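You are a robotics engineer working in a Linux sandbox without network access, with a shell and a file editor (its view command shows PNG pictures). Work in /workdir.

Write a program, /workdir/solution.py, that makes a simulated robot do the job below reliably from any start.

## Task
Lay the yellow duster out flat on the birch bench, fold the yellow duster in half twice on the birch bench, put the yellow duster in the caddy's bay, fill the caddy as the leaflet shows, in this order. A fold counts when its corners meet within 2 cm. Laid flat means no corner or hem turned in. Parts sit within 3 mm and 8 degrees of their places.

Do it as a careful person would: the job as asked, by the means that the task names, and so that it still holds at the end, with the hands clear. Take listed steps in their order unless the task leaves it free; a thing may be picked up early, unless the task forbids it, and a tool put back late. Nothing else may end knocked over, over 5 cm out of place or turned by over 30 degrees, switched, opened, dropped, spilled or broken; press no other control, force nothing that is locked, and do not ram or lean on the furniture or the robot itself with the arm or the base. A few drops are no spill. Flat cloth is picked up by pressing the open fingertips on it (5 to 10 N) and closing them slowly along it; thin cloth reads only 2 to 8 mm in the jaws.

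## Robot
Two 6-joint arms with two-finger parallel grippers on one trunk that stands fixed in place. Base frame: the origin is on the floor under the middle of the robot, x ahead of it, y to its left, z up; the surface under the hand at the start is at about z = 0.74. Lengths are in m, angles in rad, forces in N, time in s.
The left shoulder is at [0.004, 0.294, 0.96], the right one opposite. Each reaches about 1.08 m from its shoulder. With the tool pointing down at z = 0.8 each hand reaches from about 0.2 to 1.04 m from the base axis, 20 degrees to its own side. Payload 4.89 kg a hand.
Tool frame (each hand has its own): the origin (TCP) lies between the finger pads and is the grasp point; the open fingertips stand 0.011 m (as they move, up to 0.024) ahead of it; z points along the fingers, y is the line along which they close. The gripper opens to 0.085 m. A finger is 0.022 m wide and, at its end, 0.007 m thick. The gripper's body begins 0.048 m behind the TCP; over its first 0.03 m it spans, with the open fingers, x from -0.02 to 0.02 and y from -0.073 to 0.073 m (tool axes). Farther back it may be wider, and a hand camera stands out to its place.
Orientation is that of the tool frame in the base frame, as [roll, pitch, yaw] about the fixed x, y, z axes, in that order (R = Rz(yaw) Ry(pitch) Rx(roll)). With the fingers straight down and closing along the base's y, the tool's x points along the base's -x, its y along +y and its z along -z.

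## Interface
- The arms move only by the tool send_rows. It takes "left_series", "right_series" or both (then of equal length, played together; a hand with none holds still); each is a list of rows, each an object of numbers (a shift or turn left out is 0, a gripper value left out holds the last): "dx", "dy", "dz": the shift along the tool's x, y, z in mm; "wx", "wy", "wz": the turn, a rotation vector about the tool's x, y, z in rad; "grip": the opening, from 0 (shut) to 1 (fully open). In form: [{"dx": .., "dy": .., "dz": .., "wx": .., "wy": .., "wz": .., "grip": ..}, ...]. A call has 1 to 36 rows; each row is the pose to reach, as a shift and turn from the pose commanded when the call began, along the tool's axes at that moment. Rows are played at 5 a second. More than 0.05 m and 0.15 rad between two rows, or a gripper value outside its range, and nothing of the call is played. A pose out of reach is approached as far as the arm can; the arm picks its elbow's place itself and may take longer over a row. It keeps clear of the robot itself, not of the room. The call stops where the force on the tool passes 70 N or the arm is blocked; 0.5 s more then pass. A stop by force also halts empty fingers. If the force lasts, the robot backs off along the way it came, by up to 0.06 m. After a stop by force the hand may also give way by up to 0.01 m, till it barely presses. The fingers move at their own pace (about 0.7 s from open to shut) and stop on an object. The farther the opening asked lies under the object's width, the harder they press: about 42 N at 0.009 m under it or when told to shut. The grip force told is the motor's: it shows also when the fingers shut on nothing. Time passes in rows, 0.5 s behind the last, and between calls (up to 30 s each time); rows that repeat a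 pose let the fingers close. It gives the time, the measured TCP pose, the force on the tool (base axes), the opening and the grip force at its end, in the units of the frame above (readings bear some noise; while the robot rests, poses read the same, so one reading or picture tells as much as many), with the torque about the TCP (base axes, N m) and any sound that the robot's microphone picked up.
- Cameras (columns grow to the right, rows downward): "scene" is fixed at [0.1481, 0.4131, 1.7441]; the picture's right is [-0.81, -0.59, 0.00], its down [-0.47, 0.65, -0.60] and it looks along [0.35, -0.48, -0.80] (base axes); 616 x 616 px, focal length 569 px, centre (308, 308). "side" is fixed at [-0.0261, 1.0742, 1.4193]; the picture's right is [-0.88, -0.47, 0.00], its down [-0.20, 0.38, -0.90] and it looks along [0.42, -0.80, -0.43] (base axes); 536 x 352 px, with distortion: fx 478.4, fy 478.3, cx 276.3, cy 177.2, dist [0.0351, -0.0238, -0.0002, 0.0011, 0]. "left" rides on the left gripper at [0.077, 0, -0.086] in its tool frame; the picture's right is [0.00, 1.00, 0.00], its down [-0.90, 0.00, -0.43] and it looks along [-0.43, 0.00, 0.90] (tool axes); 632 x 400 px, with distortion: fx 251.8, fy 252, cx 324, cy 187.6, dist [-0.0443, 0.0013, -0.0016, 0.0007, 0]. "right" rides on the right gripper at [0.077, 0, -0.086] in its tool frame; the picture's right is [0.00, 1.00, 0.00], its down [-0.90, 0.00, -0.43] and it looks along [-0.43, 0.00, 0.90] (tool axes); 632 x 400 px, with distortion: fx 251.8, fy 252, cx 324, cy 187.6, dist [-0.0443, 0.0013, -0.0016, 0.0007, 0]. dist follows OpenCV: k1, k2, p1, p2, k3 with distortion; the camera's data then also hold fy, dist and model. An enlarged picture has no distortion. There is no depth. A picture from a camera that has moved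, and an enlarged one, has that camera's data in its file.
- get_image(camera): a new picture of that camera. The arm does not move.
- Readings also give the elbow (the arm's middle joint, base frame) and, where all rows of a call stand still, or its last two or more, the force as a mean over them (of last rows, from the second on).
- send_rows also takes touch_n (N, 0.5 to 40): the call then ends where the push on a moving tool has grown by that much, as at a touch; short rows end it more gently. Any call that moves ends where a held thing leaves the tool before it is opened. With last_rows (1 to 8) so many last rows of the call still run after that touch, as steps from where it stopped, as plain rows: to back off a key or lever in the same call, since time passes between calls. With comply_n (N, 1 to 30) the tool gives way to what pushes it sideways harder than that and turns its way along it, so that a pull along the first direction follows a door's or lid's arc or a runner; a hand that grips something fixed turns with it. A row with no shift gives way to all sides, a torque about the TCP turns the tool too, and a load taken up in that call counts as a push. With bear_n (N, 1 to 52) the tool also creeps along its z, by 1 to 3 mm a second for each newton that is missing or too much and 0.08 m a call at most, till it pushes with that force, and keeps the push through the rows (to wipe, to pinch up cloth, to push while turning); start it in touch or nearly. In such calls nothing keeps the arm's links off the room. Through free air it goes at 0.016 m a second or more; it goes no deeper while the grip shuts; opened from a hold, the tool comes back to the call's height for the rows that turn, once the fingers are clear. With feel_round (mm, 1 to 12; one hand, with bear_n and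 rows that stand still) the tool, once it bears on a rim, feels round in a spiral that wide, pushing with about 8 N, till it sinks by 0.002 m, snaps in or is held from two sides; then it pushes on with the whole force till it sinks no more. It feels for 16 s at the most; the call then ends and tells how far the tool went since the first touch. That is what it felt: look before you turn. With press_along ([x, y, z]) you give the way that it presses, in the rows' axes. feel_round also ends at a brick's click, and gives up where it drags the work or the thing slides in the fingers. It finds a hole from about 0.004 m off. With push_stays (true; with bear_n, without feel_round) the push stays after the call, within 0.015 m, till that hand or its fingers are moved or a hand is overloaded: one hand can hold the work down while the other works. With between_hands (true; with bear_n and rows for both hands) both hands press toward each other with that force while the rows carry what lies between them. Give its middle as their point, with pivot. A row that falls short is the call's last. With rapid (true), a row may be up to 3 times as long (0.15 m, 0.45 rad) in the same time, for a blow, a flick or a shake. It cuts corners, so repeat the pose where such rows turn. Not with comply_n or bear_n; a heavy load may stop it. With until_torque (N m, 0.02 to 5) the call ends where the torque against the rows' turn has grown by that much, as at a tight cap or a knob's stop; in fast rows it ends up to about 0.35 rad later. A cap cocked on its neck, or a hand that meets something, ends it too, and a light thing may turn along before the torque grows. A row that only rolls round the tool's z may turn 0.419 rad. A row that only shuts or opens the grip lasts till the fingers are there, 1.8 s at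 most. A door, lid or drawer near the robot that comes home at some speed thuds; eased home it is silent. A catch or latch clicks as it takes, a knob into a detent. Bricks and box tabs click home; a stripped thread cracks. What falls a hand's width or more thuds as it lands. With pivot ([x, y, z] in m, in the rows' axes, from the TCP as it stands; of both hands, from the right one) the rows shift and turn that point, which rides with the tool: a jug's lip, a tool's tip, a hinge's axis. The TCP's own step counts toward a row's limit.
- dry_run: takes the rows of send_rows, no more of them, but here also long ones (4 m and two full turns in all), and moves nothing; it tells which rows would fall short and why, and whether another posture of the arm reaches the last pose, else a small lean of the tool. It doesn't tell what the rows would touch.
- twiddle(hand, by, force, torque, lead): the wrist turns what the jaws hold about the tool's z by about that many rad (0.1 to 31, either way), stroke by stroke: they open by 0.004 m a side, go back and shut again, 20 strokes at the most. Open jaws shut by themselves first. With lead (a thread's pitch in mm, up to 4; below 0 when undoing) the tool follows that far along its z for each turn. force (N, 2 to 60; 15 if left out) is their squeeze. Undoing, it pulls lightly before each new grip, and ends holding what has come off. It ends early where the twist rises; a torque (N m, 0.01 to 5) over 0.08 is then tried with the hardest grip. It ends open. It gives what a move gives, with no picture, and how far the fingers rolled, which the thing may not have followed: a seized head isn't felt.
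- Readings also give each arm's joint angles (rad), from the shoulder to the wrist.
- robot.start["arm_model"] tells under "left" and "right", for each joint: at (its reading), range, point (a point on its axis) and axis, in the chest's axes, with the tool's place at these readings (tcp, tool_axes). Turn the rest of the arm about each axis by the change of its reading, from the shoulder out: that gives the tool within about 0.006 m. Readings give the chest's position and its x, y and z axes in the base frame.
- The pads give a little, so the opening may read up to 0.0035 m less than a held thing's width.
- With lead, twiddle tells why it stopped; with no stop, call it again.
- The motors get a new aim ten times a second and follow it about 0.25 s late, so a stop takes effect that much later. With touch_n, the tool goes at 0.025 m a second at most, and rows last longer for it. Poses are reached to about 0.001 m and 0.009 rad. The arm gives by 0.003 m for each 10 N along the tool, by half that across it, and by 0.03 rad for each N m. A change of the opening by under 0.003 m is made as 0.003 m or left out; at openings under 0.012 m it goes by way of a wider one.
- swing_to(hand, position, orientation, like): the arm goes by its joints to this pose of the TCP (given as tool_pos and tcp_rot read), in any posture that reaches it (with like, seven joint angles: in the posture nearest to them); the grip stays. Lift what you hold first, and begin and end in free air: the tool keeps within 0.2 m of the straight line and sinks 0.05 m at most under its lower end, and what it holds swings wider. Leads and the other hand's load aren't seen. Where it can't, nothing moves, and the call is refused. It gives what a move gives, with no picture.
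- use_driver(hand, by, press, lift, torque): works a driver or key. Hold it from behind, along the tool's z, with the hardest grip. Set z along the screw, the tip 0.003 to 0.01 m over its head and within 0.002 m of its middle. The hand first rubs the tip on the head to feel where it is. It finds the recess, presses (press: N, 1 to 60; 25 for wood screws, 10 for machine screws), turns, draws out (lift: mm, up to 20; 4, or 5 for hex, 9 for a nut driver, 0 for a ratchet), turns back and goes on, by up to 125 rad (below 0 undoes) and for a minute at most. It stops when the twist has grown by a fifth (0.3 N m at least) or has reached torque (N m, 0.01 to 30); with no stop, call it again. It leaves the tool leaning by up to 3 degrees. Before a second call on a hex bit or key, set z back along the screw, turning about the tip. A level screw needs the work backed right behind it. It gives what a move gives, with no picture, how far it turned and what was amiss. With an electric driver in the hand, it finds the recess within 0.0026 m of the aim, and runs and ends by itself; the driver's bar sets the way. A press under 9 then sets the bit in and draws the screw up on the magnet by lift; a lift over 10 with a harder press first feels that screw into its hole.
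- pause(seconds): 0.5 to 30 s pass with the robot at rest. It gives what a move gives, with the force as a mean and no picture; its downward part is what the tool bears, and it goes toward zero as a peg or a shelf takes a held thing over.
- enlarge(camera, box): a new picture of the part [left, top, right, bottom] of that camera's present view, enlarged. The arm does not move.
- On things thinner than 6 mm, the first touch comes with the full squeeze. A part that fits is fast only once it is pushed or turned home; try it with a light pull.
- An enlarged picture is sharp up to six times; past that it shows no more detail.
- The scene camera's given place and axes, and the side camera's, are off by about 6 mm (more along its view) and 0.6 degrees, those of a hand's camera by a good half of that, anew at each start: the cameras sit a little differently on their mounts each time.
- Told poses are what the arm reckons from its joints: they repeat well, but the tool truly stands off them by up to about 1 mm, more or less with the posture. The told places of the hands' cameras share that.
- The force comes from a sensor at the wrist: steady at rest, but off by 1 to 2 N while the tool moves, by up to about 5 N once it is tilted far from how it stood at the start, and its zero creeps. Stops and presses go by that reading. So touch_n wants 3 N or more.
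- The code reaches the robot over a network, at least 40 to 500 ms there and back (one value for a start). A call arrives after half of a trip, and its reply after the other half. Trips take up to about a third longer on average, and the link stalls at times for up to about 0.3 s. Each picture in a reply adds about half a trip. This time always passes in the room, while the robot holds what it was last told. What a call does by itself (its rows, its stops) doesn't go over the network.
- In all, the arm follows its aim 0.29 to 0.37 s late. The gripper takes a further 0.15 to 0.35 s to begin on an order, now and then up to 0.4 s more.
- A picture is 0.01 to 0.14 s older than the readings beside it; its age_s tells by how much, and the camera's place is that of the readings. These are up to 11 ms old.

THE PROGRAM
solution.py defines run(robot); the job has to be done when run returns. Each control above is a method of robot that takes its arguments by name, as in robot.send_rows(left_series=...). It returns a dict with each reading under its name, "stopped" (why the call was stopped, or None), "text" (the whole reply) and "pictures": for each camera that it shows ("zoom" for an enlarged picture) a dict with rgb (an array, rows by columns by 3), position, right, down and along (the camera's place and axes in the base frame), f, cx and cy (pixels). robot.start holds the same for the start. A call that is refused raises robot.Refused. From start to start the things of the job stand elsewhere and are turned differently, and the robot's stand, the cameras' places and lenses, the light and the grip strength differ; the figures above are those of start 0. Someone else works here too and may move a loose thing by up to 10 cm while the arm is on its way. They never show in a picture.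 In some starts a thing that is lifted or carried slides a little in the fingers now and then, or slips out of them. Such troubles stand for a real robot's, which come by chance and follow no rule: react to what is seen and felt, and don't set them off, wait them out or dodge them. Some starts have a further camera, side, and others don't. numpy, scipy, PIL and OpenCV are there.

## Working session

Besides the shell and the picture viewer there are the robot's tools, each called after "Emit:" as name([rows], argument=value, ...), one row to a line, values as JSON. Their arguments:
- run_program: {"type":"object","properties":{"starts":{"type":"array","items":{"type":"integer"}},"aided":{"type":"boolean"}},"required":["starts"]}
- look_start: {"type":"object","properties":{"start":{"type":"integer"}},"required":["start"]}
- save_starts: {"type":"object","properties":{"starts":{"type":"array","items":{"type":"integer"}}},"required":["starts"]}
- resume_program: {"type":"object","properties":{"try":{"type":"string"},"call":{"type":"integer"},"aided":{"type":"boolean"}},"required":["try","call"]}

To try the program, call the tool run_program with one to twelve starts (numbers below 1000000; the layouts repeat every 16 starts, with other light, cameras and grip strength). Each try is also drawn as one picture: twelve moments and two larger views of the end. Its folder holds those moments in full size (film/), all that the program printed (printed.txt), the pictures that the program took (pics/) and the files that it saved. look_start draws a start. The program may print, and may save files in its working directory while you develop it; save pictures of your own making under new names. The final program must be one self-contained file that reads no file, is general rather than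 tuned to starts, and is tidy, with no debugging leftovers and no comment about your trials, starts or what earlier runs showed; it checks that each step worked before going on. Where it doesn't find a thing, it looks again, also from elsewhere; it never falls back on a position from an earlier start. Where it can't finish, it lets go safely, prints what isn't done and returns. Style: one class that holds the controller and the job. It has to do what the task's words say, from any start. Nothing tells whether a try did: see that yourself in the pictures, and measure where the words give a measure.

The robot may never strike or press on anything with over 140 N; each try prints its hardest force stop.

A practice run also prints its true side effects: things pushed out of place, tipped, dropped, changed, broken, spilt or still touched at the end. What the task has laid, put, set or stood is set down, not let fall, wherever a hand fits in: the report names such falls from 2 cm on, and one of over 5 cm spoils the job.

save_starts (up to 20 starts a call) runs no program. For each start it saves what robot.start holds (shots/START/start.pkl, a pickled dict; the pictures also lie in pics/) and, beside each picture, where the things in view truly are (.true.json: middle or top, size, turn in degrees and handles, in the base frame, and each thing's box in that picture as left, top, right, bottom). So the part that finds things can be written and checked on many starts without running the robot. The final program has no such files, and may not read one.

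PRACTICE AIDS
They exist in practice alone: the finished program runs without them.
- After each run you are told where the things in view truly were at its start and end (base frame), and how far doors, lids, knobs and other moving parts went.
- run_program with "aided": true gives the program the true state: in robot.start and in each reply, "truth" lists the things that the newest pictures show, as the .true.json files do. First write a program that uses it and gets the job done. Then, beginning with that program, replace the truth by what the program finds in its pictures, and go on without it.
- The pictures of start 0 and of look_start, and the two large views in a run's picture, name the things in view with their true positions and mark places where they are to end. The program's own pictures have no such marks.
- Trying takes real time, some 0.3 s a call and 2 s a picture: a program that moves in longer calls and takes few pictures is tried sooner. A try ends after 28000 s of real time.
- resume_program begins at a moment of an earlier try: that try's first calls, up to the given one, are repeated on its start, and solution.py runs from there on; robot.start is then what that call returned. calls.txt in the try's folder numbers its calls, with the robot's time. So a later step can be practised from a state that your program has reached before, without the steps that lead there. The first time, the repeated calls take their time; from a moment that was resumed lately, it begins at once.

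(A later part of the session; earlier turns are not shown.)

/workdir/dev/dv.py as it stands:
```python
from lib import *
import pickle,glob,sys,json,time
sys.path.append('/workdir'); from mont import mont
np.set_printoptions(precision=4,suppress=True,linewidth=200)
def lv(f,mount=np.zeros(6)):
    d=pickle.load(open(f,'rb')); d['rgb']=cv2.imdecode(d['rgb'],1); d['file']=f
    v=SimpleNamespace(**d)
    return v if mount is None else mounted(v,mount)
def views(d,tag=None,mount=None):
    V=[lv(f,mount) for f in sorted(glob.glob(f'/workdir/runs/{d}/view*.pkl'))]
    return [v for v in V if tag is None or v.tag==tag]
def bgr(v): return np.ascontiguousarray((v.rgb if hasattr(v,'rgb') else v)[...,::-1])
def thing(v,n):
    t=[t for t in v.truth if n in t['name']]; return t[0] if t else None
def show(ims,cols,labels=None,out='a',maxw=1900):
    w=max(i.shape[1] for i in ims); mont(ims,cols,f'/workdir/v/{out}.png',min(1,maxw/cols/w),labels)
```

View /workdir/v/a.png

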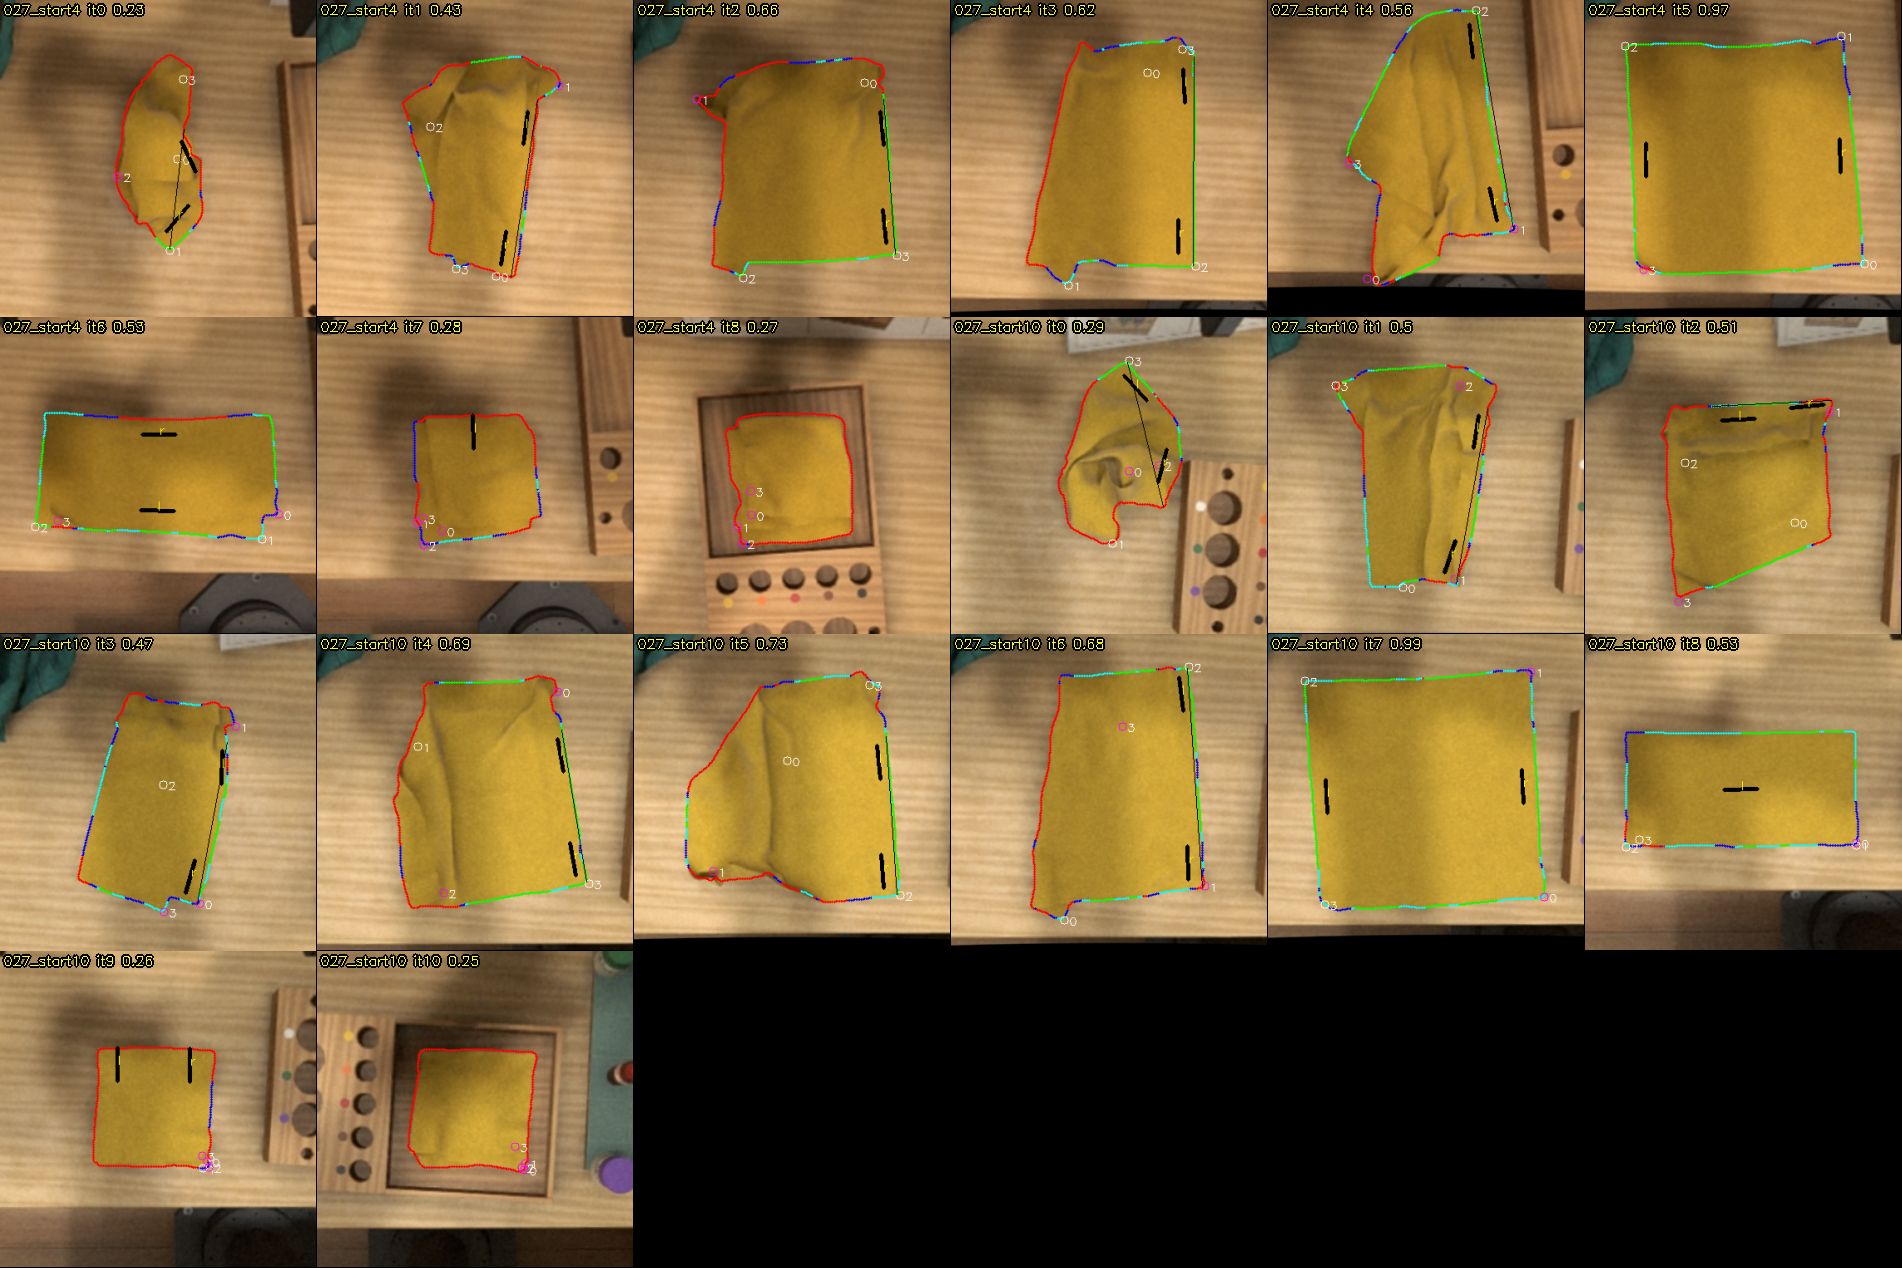

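```bash
cd /workdir/dev; for k in 0 2 5 8 15; do tail -n 32 /workdir/runs/027_start$k/log.txt | grep -v -E "^ |Traceback|hem " | tail -n 9| cut -c1-260; echo; done; python vc.py 6 027_start0 027_start5 027_start3 027_start2 027_start8 027_start15
```

```text
[98 272] draw 0
[113 305] SHAPE it4 stage 0 area 0.774 rect [0.221 0.281] sides [0.216 0.271 0.212 0.27 ] diag [0.355 0.334] h98 0.025 TRUE open 0.77 half 0.180 quarter 0.331 top 0.756 cz 0.745 bay 0
[113 305] plan cost 0.6854196258837424 splay {'left': 0, 'right': 0.6} first 0.16451019124778649 line 1.5707963267948966 drag 0 [0.5681 0.395  0.746 ] 5
[117 323] pinched [0.002, 0.002] [0.002, 0.002] None ['left', 'right']
[118 329] hang [0.002, 0.002]
[118 329] draw 0.2630897435987206
[119 332]    ! send_rows ["left hand out of reach, approached as far as the arm can: row 10 (row 10: the arm would meet the robot's body; short by 0.003 m and 0.017 rad)"]
RuntimeError: the duster isn't to be seen


[18 36] SHAPE it0 stage 0 area 0.266 rect [0.127 0.213] sides [0.204 0.064 0.216 0.142] diag [0.224 0.237] h98 0.042 TRUE open 0.28 half 0.089 quarter 0.234 top 0.783 cz 0.764 bay 0
[18 36] plan cost 0.9265524030566046 splay {'left': 0.25, 'right': 0.45} first 0.03969710944728163 line 1.5707963267948963 drag 0 [0.5811 0.325  0.746 ] 5
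[22 63] pinched [0.002, 0.0043] [0.002, 0.0032] None ['left', 'right']
[24 73] stretch 0.09917969400900584 0.26917969400900577 0.1781243123148098 [-0.5 -2.1 -0.3] [-0.3  2.3  0.4]
[25 74] hang [0.002, 0.0032]
[25 74] draw 0.27613390773726665
[26 77]    ! send_rows ["left hand out of reach, approached as far as the arm can: row 11 (row 11: the arm would meet the robot's body; short by 0.02 m and 0.07 rad)"]
RuntimeError: the duster isn't to be seen


[121 319] draw 0
[136 349] SHAPE it5 stage 0 area 0.614 rect [0.18  0.277] sides [0.173 0.272 0.177 0.256] diag [0.306 0.328] h98 0.016 TRUE open 0.61 half 0.149 quarter 0.285 top 0.756 cz 0.753 bay 0
[136 349] plan cost 0.6076753142796442 splay {'left': 0, 'right': 0.45} first 0.16172646970531615 line 1.5707963267948966 drag 0 [0.6681 0.325  0.746 ] 5
[140 366] pinched [0.0023, 0.002] [0.0023, 0.002] None ['left', 'right']
[142 374] stretch 0.14557520464630472 0.20557520464630477 0.16128809923542706 [-0.3 -1.6  0.4] [-0.6  2.9 -1. ]
[143 375] hang [0.0023, 0.002]
[143 375] draw 0.2080983630855569
RuntimeError: the duster isn't to be seen


[18 37] SHAPE it0 stage 0 area 0.260 rect [0.154 0.181] sides [0.206 0.111 0.137 0.224] diag [0.148 0.299] h98 0.047 TRUE open 0.27 half 0.126 quarter 0.223 top 0.786 cz 0.764 bay 0
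[18 37] plan cost 0.6186611869295173 splay {'left': 0, 'right': 0.45} first 0.1289748913214977 line 1.5707963267948963 drag 0 [0.6207 0.275  0.746 ] 5
[22 54] pinched [0.0021, 0.0032] [0.0021, 0.0023] None ['left', 'right']
[24 62] stretch 0.14283768674284109 0.20283768674284114 0.16446141623482186 [-0.9 -1.8  0.2] [-1.8  0.2  0.6]
[25 63] hang [0.0021, 0.0023]
[25 63] draw 0.26570769407177497
[28 74]    ! send_rows ['stopped in row 14 (left hand): the force on the tool passed its limit at 70 N (the readings are from after the stop); the commanded pose is now the measured one']
RuntimeError: the arms were stopped: stopped in row 14 (left hand): the force on the tool passed its limit at 70 N (the readings are from after the stop); the commanded pose is now the measured one


[18 34] SHAPE it0 stage 0 area 0.279 rect [0.139 0.225] sides [0.578 0.52  0.005 0.134] diag [0.525 0.137] h98 0.045 TRUE open 0.29 half 0.153 quarter 0.228 top 0.788 cz 0.773 bay 0
[18 34] plan cost 0.6987495738998819 splay {'left': 0.25, 'right': 0.45} first 0.2555406451963274 line 1.5707963267948966 drag 0 [0.6234 0.355  0.746 ] 5
[22 51] pinched [0.0028, 0.0007] [0.0023, 0.0007] None ['left', 'right']
[23 54]    ! send_rows ['stopped in row 16 (right hand): the held thing left the tool; the commanded pose is now the measured one']
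Refused: row 1 steps farther than a row can; nothing moved


index -1 is out of bounds for axis 0 with size 0
index -1 is out of bounds for axis 0 with size 0
index -1 is out of bounds for axis 0 with size 0
```

View /workdir/v/a.png

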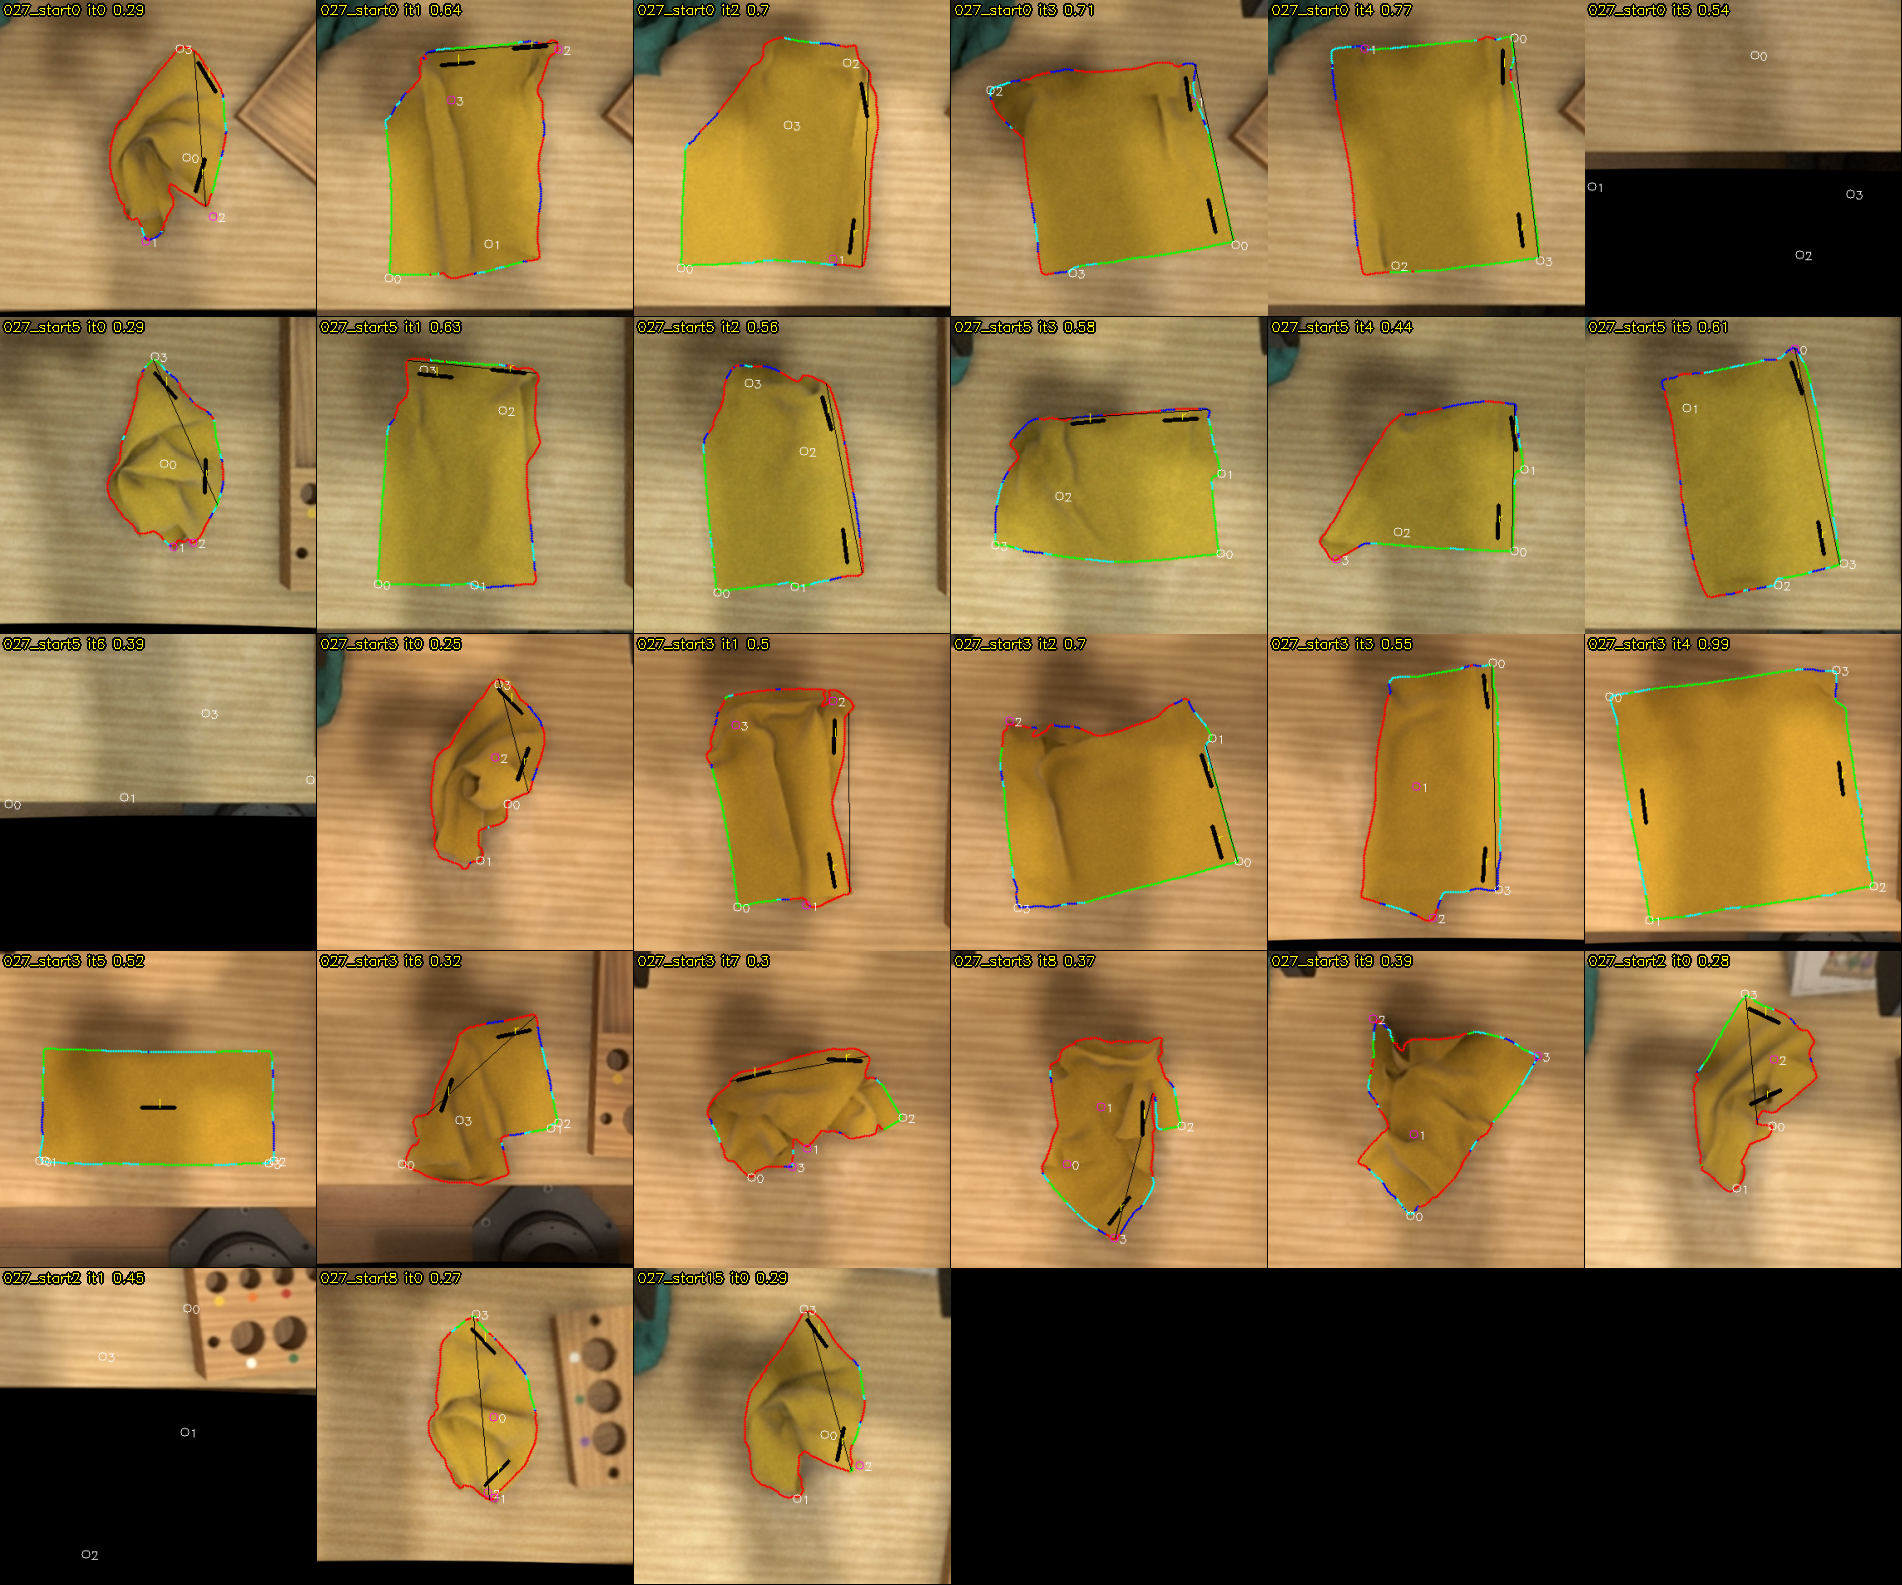

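```bash
cd /workdir/dev; ls /workdir/runs/027_start5/ | grep -v view | tr '\n' ' '; sed -n 140,150p /workdir/runs/027_start5/calls.txt | cut -c1-250; sed -n 24,32p /workdir/runs/027_start8/calls.txt | cut -c1-250; python - <<'EOF'
from dv import *
F=[f for k in (0,1,3,5,10,4,14) for f in sorted(glob.glob('/workdir/runs/027_start%d/film*opened.jpg'%k))]
print(F)
ims=[cv2.imread(f) for f in F]
show([cv2.resize(i,(536,int(536*i.shape[0]/i.shape[1]))) for i in ims],4,[f.split('runs/')[-1] for f in F])
EOF
```

```text
calls.txt film film.png film077_opened.jpg log.txt note009.pkl note015.pkl note021.pkl note027.pkl note033.pkl note039.pkl pics printed.txt solution.py start.pkl 140 366.3 s send_rows
141 371.7 s send_rows
142 373.6 s send_rows
143 374.6 s send_rows
144 378.4 s send_rows
145 387.1 s send_rows
146 390.9 s send_rows
147 392.7 s send_rows
148 399.6 s send_rows
149 403.6 s send_rows
150 403.7 s get_image
24 61.9 s send_rows
25 62.9 s send_rows
26 66.3 s send_rows
27 70.8 s send_rows
28 74.2 s send_rows
['/workdir/runs/027_start3/film049_opened.jpg', '/workdir/runs/027_start5/film077_opened.jpg', '/workdir/runs/027_start14/film055_opened.jpg', '/workdir/runs/027_start14/film085_opened.jpg']
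```

View /workdir/v/a.png

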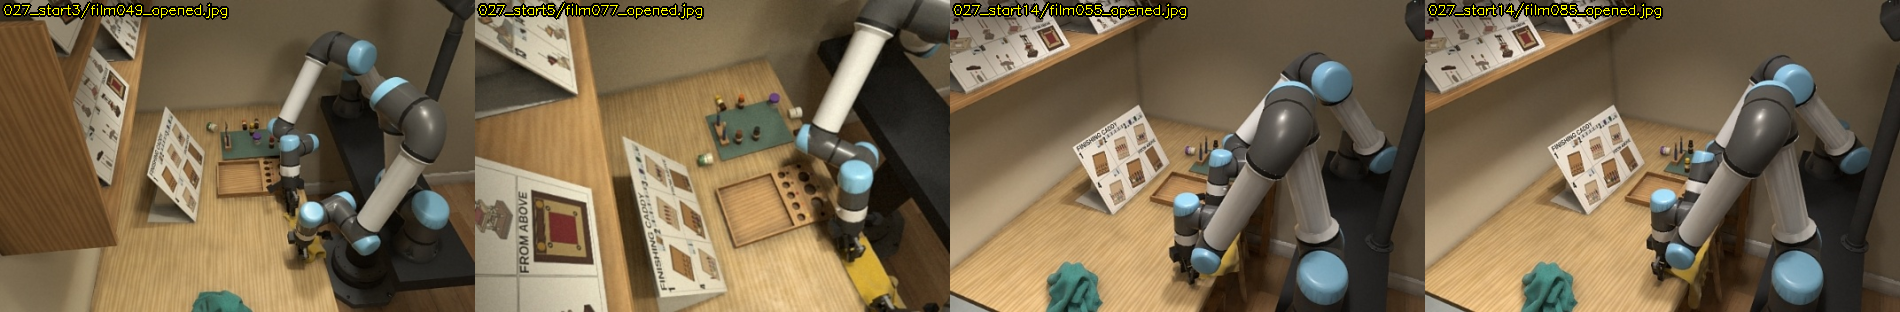

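```bash
cd /workdir/dev; grep -h -E "draw|stretch" /workdir/runs/027_start7/log.txt /workdir/runs/027_start1/log.txt | cut -c1-90 | awk '/stretch/{printf "%.3f>%.3f(%.3f) ",$4,$6,$5} /draw/{printf "d%.2f; ",$4}'; python vc.py 7 027_start7 027_start1 027_start14
```

```text
0.136>0.167(0.256) d0.00; 0.084>0.103(0.214) d0.00; 0.165>0.181(0.235) d0.00; 0.168>0.193(0.298) d0.00; 0.148>0.201(0.298) d0.00; 0.103>0.145(0.273) d0.00; 0.081>0.100(0.251) d0.00; 0.108>0.115(0.238) d0.00; 0.158>0.173(0.248) d0.00; 0.081>0.124(0.221) d0.00; 0.110>0.125(0.220) d0.00; 0.080>0.100(0.220) d0.00; 0.140>0.157(0.260) d0.21; 0.125>0.142(0.335) d0.21; 0.154>0.177(0.264) d0.21; 0.140>0.156(0.300) d0.21; 0.116>0.158(0.306) d0.21; 
```

View /workdir/v/a.png

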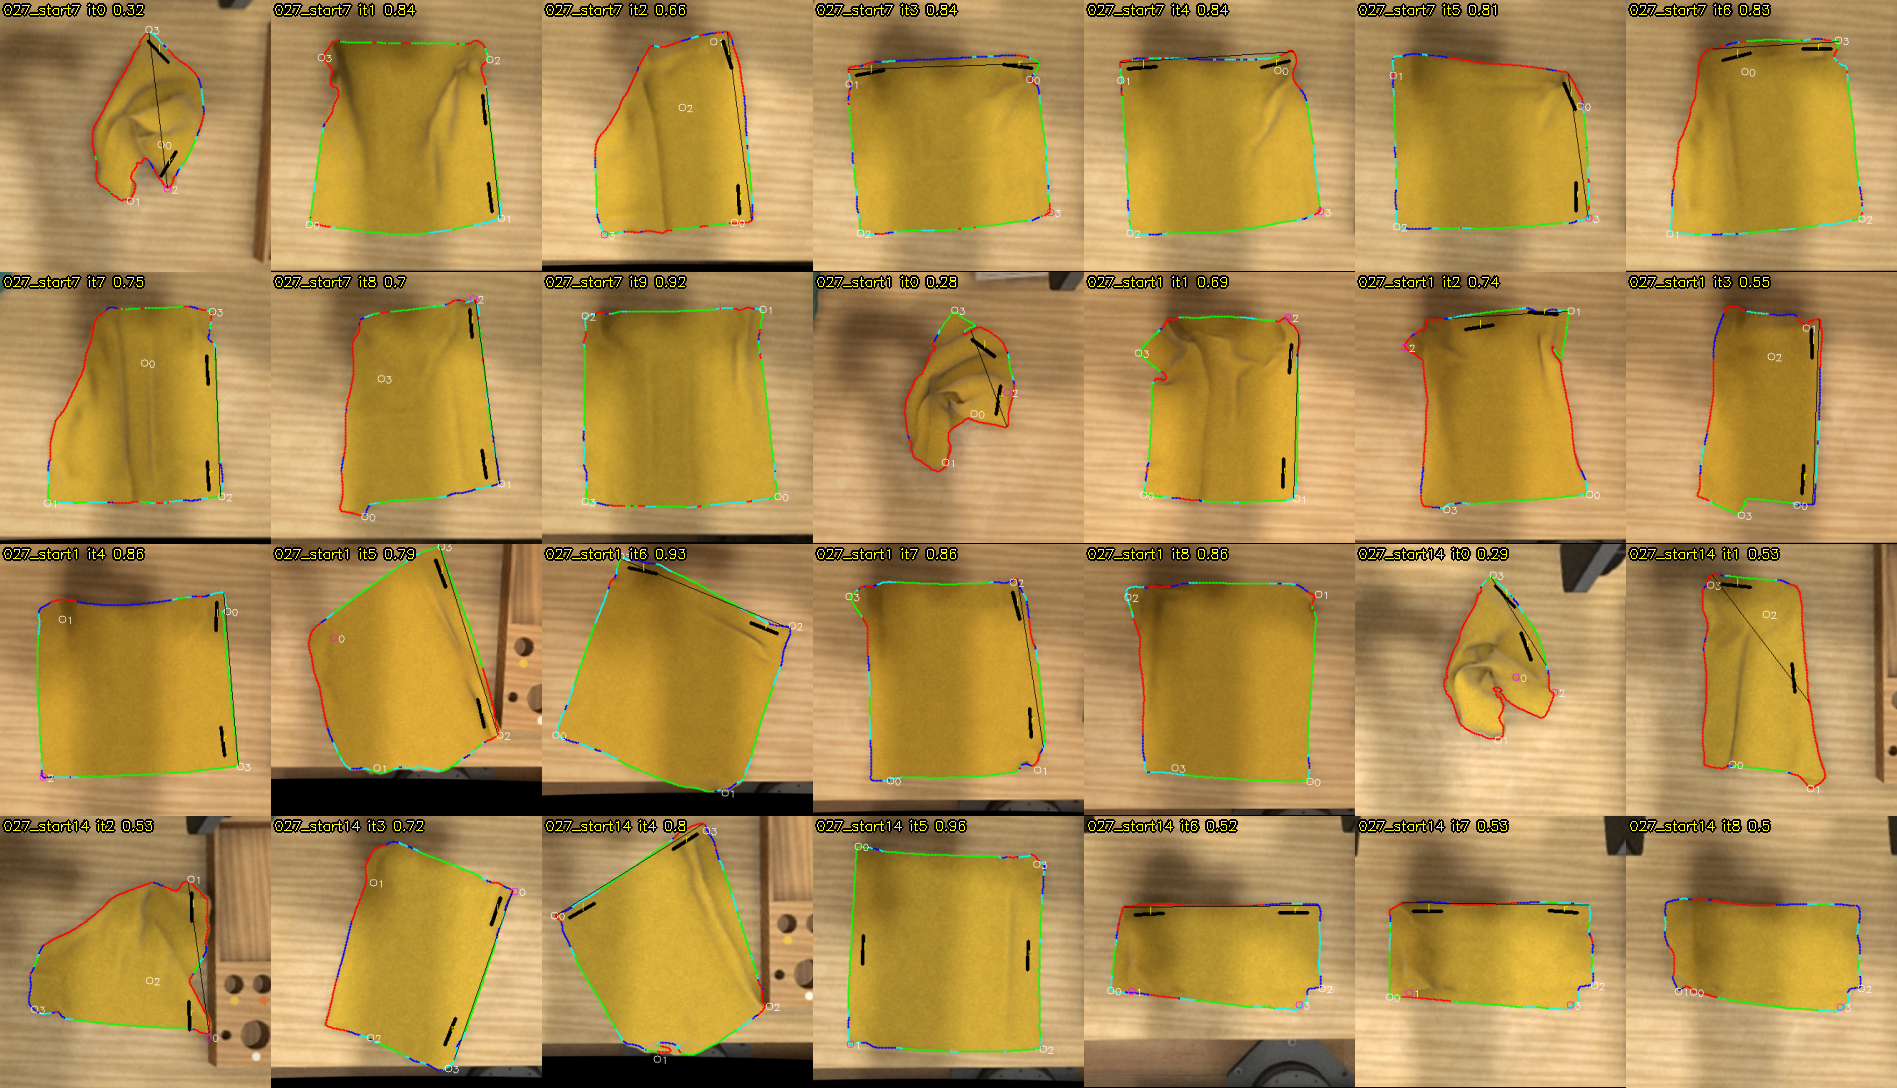

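```bash
cd /workdir/dev; ls /workdir/runs | cut -d_ -f1 | uniq -c | awk '{printf "%s:%s ",$2,$1}'; echo; for f in e4 e5 e6 e7; do echo "== $f"; cut -c1-210 $f.py | head -48; done
```

```text
002:1 003:1 004:1 005:6 006:3 007:8 008:6 009:1 010:1 011:10 012:4 013:4 014:1 015:6 016:8 017:1 018:1 019:1 020:1 021:1 022:1 023:10 024:1 025:12 026:1 027:12 
== e4
def run(robot):
    j=Dev(robot); j.filming=True
    j.move({'left':j.viewpoint(at_height([0.58,0.15],BENCH),0.5,0)}); j.tag='survey'; j.look('left'); j.true_room()
    j.calibrate('left')
    spot,yaw=j.free_lane(); j.log('spot',spot,yaw,'corner',j.corner)
    near=np.array(j.robot.thing('duster')['centre'][:2]) if j.robot.thing('duster') else spot
    try:
        for it in range(5):
            j.tag='it%d'%it
            d=j.see_duster(near); j.cl(j.tag)
            if it==4 or j.robot.thing('duster')['lies_open']>0.97: break
            j.log('ok',j.spread_once(d)); near=spot
    except RuntimeError as e: j.log('ERR',e)
== e5
def run(robot):
    j=Dev(robot,'008_start10'); h='left'
    def C(): return np.array(j.robot.thing('duster')['own_corners'])
    def snap(tag):
        j.tag=tag; P=j.tips(h); j.look(h,P+np.array([[a,b,0] for a in(-.05,.05) for b in(-.05,.05)]))
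    j.look(h); j.cl()
    # corner, inset, opening, force, wait, rows
    for k,ins,w,F,wait,n in ((0,.026,.04,7,3,9),(3,.026,.04,7,3,9),(0,.026,.04,7,8,9),(3,.026,.04,10,6,9),(0,.032,.04,7,6,16),(3,.026,.03,7,6,7),(2,.026,.04,7,6,9),(1,.026,.04,7,6,9)):
        c=C(); u=heading(c.mean(0)-c[k]); yaw=u if np.cos(u)>0 else u+np.pi
        p=tip_pose(at_height(c[k,:2]+ins*way(u),BENCH+0.004),yaw,(0,0),w)
        j.travel({h:raised(p,0.04)},w); j.move({h:p},0.1)
        j.set_grip([h],[w]*wait+[*np.linspace(w,0,n)]+[0,0],bear_n=F)
        j.log('V',k,ins,w,F,wait,n,'-> w',j.width(h),'F',j.force(h),'tipz',j.measured(h)[2]-tip_reach(0)); snap('p')
        j.set_grip([h],[0]+[*np.linspace(0.012,w+0.006,6)]+[w+0.006]*2,bear_n=4)
        j.log('   open F',j.force(h),'w',j.width(h))
        j.move({h:raised(j.aim[h],0.04)},0.1); snap('r'); j.cl()
== e6
def run(robot):
    j=Dev(robot,'008_start10'); h='left'; j.filming=True
    def C(): return np.array(j.robot.thing('duster')['own_corners'])
    def snap(tag):
        j.tag=tag; P=j.tips(h); j.look(h,P+np.array([[a,b,0] for a in(-.05,.05) for b in(-.05,.05)]))
    j.look(h); j.cl()
    for k,ins,w,turn,deep in ((3,.026,.04,0,.0005),(3,.026,.04,0,.003),(3,.032,.04,0.785,.001),(3,.034,.055,0,.001)):
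        c=C(); u=heading(c.mean(0)-c[k]); yaw=u+turn
        P=c[k,:2]+ins*way(u) if not turn else c[k,:2]+0.014*way(yaw)+0.028*way(yaw-np.pi/2)
        p=tip_pose(at_height(P,BENCH-deep),yaw,(0,0),w)
        j.travel({h:raised(p,0.04)},w); j.move({h:[raised(p,0.006)]},0.1); j.move({h:[p]},0.02)
        F=[j.force(h)[2]]
        for a in np.linspace(w,0,5)[1:]:
            j.set_grip([h],[a+w/8,a]); F.append((float(j.force(h)[2]),j.width(h)))
        j.log('V',k,ins,w,turn,deep,'-> w',j.width(h),'F',F); snap('p'); ok=j.width(h)>0.001
        j.set_grip([h],[0]+[*np.linspace(0.012,w+0.006,6)]+[w+0.006]*2)
        j.move({h:raised(j.aim[h],0.04)},0.1); snap('r'); j.cl()
        if ok: break
    spot=j.free_lane()[0]
    j.tag='fo0'; d=j.see_duster(spot); j.cl(); c=four_corners(d.outline); j.log('corners',c.tolist())
    j.log('ok',j.fold(c,(0,1)))
    j.tag='fo1'; d=j.see_duster(spot); j.cl(); c=four_corners(d.outline)
    j.log('ok',j.fold(c,[int(length(c[1]-c[0])<length(c[2]-c[1]))]))
    j.tag='fo2'; d=j.see_duster(spot); j.cl()
== e7
def run(robot):
    j=Dev(robot); T=j.robot.thing; sq=np.array([[a,e,0] for a in(-1,1) for e in(-1,1)])
    j.tag='survey'
    j.move({'left':j.viewpoint(at_height([0.46,0.5],BENCH),0.55,0),'right':j.viewpoint(at_height([0.46,-0.36],BENCH),0.55,0)})
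    j.look('left'); j.look('right')
    j.move({'left':j.viewpoint(at_height([0.76,0.42],BENCH),0.55,0,(0.4,0)),'right':j.viewpoint(at_height([0.76,-0.2],BENCH),0.55,0,(0.4,0))})
    j.look('left'); j.look('right')
    j.move({'left':j.viewpoint(at_height([0.5,0.06],BENCH),0.52,0),'right':j.parked('right')})
    j.look('left'); j.true_room()
    try:
        j.travel({'left':j.parked('left')})
        j.calibrate('right')
        j.tag='parts'; B=at_height(j.corner+(0.2,0.3),0.76)
        for sl in ((0.25,-0.3),(-0.2,-0.3),(0.05,0.15)):
            j.face('right',B,0.52,0,np.array(sl)); j.look('right',B+sq*[0.23,0.27,0])
        for k,t in enumerate([t for t in j.robot.truth if t['name'].split()[-1] in('bottle','jar','brush')]):
            P=np.array(t['centre']); j.tag='close%d '%k+t['name']
            if t['tilt']>10 or k%3==0:
                j.face('right',P,0.26,0,np.array((0.25,-0.3))); j.look('right',P+sq*0.06)
            j.face('right',P+UP*t['size'][2]/2*(t['tilt']<10),0.19,0); j.look('right',P+sq*0.06)
    except RuntimeError as e: j.log('ERR',e)
```

```bash
cd /workdir/dev; for f in e9 e11 e12; do echo "== $f"; cut -c1-230 $f.py | head -42; done; cat /workdir/runs/017*/log.txt | cut -c1-170 | head -30
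```

```text
== e9
def run(robot):
    j=Dev(robot); h='right'; n=0
    for y in (-0.1,-0.2,-0.3):
      for yaw,lean in ((3.14,0.85),(3.14,0.5),(0,0.85),(0,0)):
        last=None
        for x in np.arange(0.5,0.15,-0.02):
            p=j.unwound(h,pose_of((x,y,0.77),yaw,(lean,0))); A=axes_of(j.aim[h])
            st=np.r_[(p[:3]-j.aim[h][:3])@A*1000,Rotation.from_matrix(A.T@axes_of(p)).as_rotvec()]
            r=robot.dry_run(right_series=[dict(zip(("dx","dy","dz","wx","wy","wz"),st.tolist()))])
            if n==0: j.log(list(r),r['text']); n=1
            if 'short' in r['text'] and 'no row' not in r['text'].lower():
                j.log(y,yaw,lean,round(x,2),arm_balls(j.shoulder[h],p[None])[2],r['text'][:260]); break
== e11
def wipe(j,start,stop,hold,force=3.5,opening=0.0,lean=0.0):
    u=heading(stop-start); best=None
    for wiper,holder in (HANDS,HANDS[::-1]):
        W=[(2*abs(t)+abs(s),j.unwound(wiper,[tip_pose(at_height(p,BENCH+0.005),u+np.pi/2+t+f,s*way(u+np.pi/2+t)+lean*way(u),opening) for p in (start,stop)])) for t in (0,-.4,.4) for f in (0,np.pi) for s in (0,-.25,.25)]
        W=[(c,P) for c,P in W if abs(P[0,3]-P[1,3])<1 and min(j.clearance(wiper,P,opening).min(),j.clearance(wiper,raised(P,.06),opening).min())>.004]
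        H=[(length(l),j.unwound(holder,tip_pose(at_height(hold,BENCH+0.005),y,l,0))) for y in np.arange(8)*np.pi/4 for l in (np.zeros(2),.3*way(u),.5*way(u))]
        H=[(c,P) for c,P in H if min(j.clearance(holder,P,0).min(),j.clearance(holder,raised(P,.06),0).min())>.006]
        if not W or not H: continue
        A,B=np.array([P[0] for c,P in W]),np.array([P for c,P in H])
        G=j.apart(A,B,0.02,True) if wiper=='left' else j.apart(B,A,0.02,True).T
        C=np.array([c for c,P in W])[:,None]+np.array([c for c,P in H])*.5+np.where(G>.012,-8*np.minimum(G,.05),np.inf)
        a,b=np.unravel_index(np.argmin(C),C.shape)
        if C[a,b]<(best[0] if best else np.inf): best=(C[a,b],wiper,holder,W[a][1],H[b][1])
    if not best: j.log('no wipe'); return
    c,wiper,holder,W,H=best
    j.travel({wiper:raised(W[0],.04),holder:raised(H,.04)},opening); j.move({wiper:W[0],holder:H},.08)
    j.set_grip([holder],[opening]*5,bear_n=12,push_stays=True)
    n=int(length(stop-start)/.008); rows=[W[0]]*4+list(np.linspace(W[0],W[1],n))
    r=j.play({wiper:rows},bear_n=force); j.log('wiped',wiper,round(c,2),r,j.force(wiper),j.force(holder))
    j.aim[holder]=j.measured(holder); j.move({h:raised(j.aim[h],.04) for h in HANDS},.1)
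def run(robot):
    j=shot_dev(robot,10); j.filming=True; v=pop_variant(); j.log('VARIANT',v); name,a,b,turn,w,back=v.split(); a,b,turn,w,back=map(float,(a,b,turn,w,back))
    global PINCH; PINCH=w
    def C(): return np.array(j.robot.thing('duster')['own_corners'])
    def see(tag): j.tag=tag; d=j.see_duster(); j.cl(tag); return d
    try:
        j.set_grip(['left'],[OPEN]); j.face('left',at_height(j.duster,BENCH),.46); j.look('left'); c=C()[:,:2]
        holds=[]
        for k,o,s,sg in ((3,0,2,1),(0,3,1,-1)):
            hem,side=unit(c[o]-c[k]),unit(c[s]-c[k]); holds.append([(c[k]+a*side+b*hem,heading(hem)+sg*turn,0)])
        mid=c.mean(0); L=0.275-a-w/2*abs(np.cos(turn)); end=at_height(mid+(L-0.1375+.005)*way(np.pi),BENCH+.006)
        plan=j.plan_carry(holds,[(end,np.pi,1.5*np.pi,0)],L+.012,L+.03,slack=.015); hands=HANDS
        j.pinch(plan.pinches); j.log('lift',j.move(plan.lift,.14)); j.stretch(plan); j.film('hang')
        S=np.array(j.laying(plan,plan.gap)[1:])
        if back:
            e=S[-1].copy(); u=np.r_[way(np.pi),0,0,0,0]; up=np.array([0,0,1,0,0,0])
            S=np.array([S[0],e+(back+.006)*up-.006*u,e+(back+.004)*up+.0*u,e+.002*up-back*u,e+.002*up+0.005*u])
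        j.move(j.hands_at(plan,S[:2]),.12); j.move(j.hands_at(plan,S[2:]),.05); j.film('laid')
        shifts={}
        for hand,side in zip(HANDS,(1,-1)):
            outward=np.array([way(plan.drag),side*way(plan.line)]); shifts[hand]=(PINCH/2*np.abs(outward@axes_of(j.aim[hand])[:2,1])+0.004)@outward
        j.stroke(shifts,(0,w+.008),5); j.move({h:raised(j.aim[h],.07) for h in HANDS},.1)
== e12
def snap(j,tag,hands=HANDS):
    for h in hands:
        cv2.imwrite('snap%03d_%s_%s.jpg'%(j.robot.n,tag,h[0]),j.robot.get_image(camera=h)['pictures'][h]['rgb'][...,::-1])
def run(robot):
    j=shot_dev(robot,10); v=pop_variant(); j.log('VARIANT',v)
    global PINCH
    def C(): return np.array(j.robot.thing('duster')['own_corners'])
    def see(tag): j.tag=tag; d=j.see_duster(); j.cl(tag); return d
    try:
        j.set_grip(['left'],[OPEN]); j.face('left',at_height(j.duster,BENCH),.46); j.look('left'); j.cl()
        for n,lay in enumerate(v.split(';')):
            far,w,*P=map(float,lay.split()); PINCH=w; c=C()[:,:2]; drag=0 if far else np.pi
            holds=[]
            for (k,o,s),(a,b,turn) in zip(((2,1,3),(1,2,0)) if far else ((3,0,2),(0,3,1)),(P[:3],P[3:])):
                hem,side=unit(c[o]-c[k]),unit(c[s]-c[k]); holds.append([(c[k]+a*side+b*hem,heading(side*np.cos(turn)+hem*np.sin(turn)),0)])
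            mid=np.array([.485,.3]); L=0.275-.015; end=at_height(mid+(L-0.1375)*way(drag),BENCH+.006)
            plan=j.plan_carry(holds,[(end,drag,.5*np.pi,0),(end,drag,1.5*np.pi,0)],L+.012,L+.03,slack=.015); hands=HANDS
            j.pinch(plan.pinches); j.log('lift',j.move(plan.lift,.14)); j.stretch(plan)
            j.move(j.hands_at(plan,j.laying(plan,plan.gap)[1:]),.12); snap(j,'laid')
            shifts={}
            for hand,side in zip(HANDS,(1,-1)):
                outward=np.array([way(plan.drag),side*way(plan.line)]); shifts[hand]=(PINCH/2*np.abs(outward@axes_of(j.aim[hand])[:2,1])+0.004)@outward
            if P[2]: j.set_grip(HANDS,[.03]*3)
            else: j.stroke(shifts,(0,w+.008),5)
            snap(j,'open'); j.move({h:raised(j.aim[h],.07) for h in HANDS},.1)
            see('it%d'%n)
    except Exception as e:
        import traceback; j.log('ERR',traceback.format_exc())
[0 0] VARIANT c 0.012 0.031 1.571 0.05 0
[7 93] pinched [0.0064, 0.0093]
[8 99] lift None
[9 102] stretch 0.16008502729520213 0.22008502729520218 0.18861334101488322 [-0.5 -2.7  0.5] [-0.5  3.5 -0.1]
[28 136] it1 duster [[0.364, 0.235, 0.741], [0.615, 0.186, 0.741], [0.607, 0.461, 0.743], [0.343, 0.442, 0.742]] 0.93 0.758
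[32 151] wiped left -0.15 None [ 0.4 -0.7  0.5] [-1.4  0.  12.5]
[37 166] wiped right -0.25 None [2.1 1.4 3.7] [-2.5 -1.  13.1]
[50 189] it2 duster [[0.336, 0.22, 0.741], [0.561, 0.183, 0.741], [0.588, 0.456, 0.742], [0.326, 0.427, 0.743]] 0.82 0.762
```

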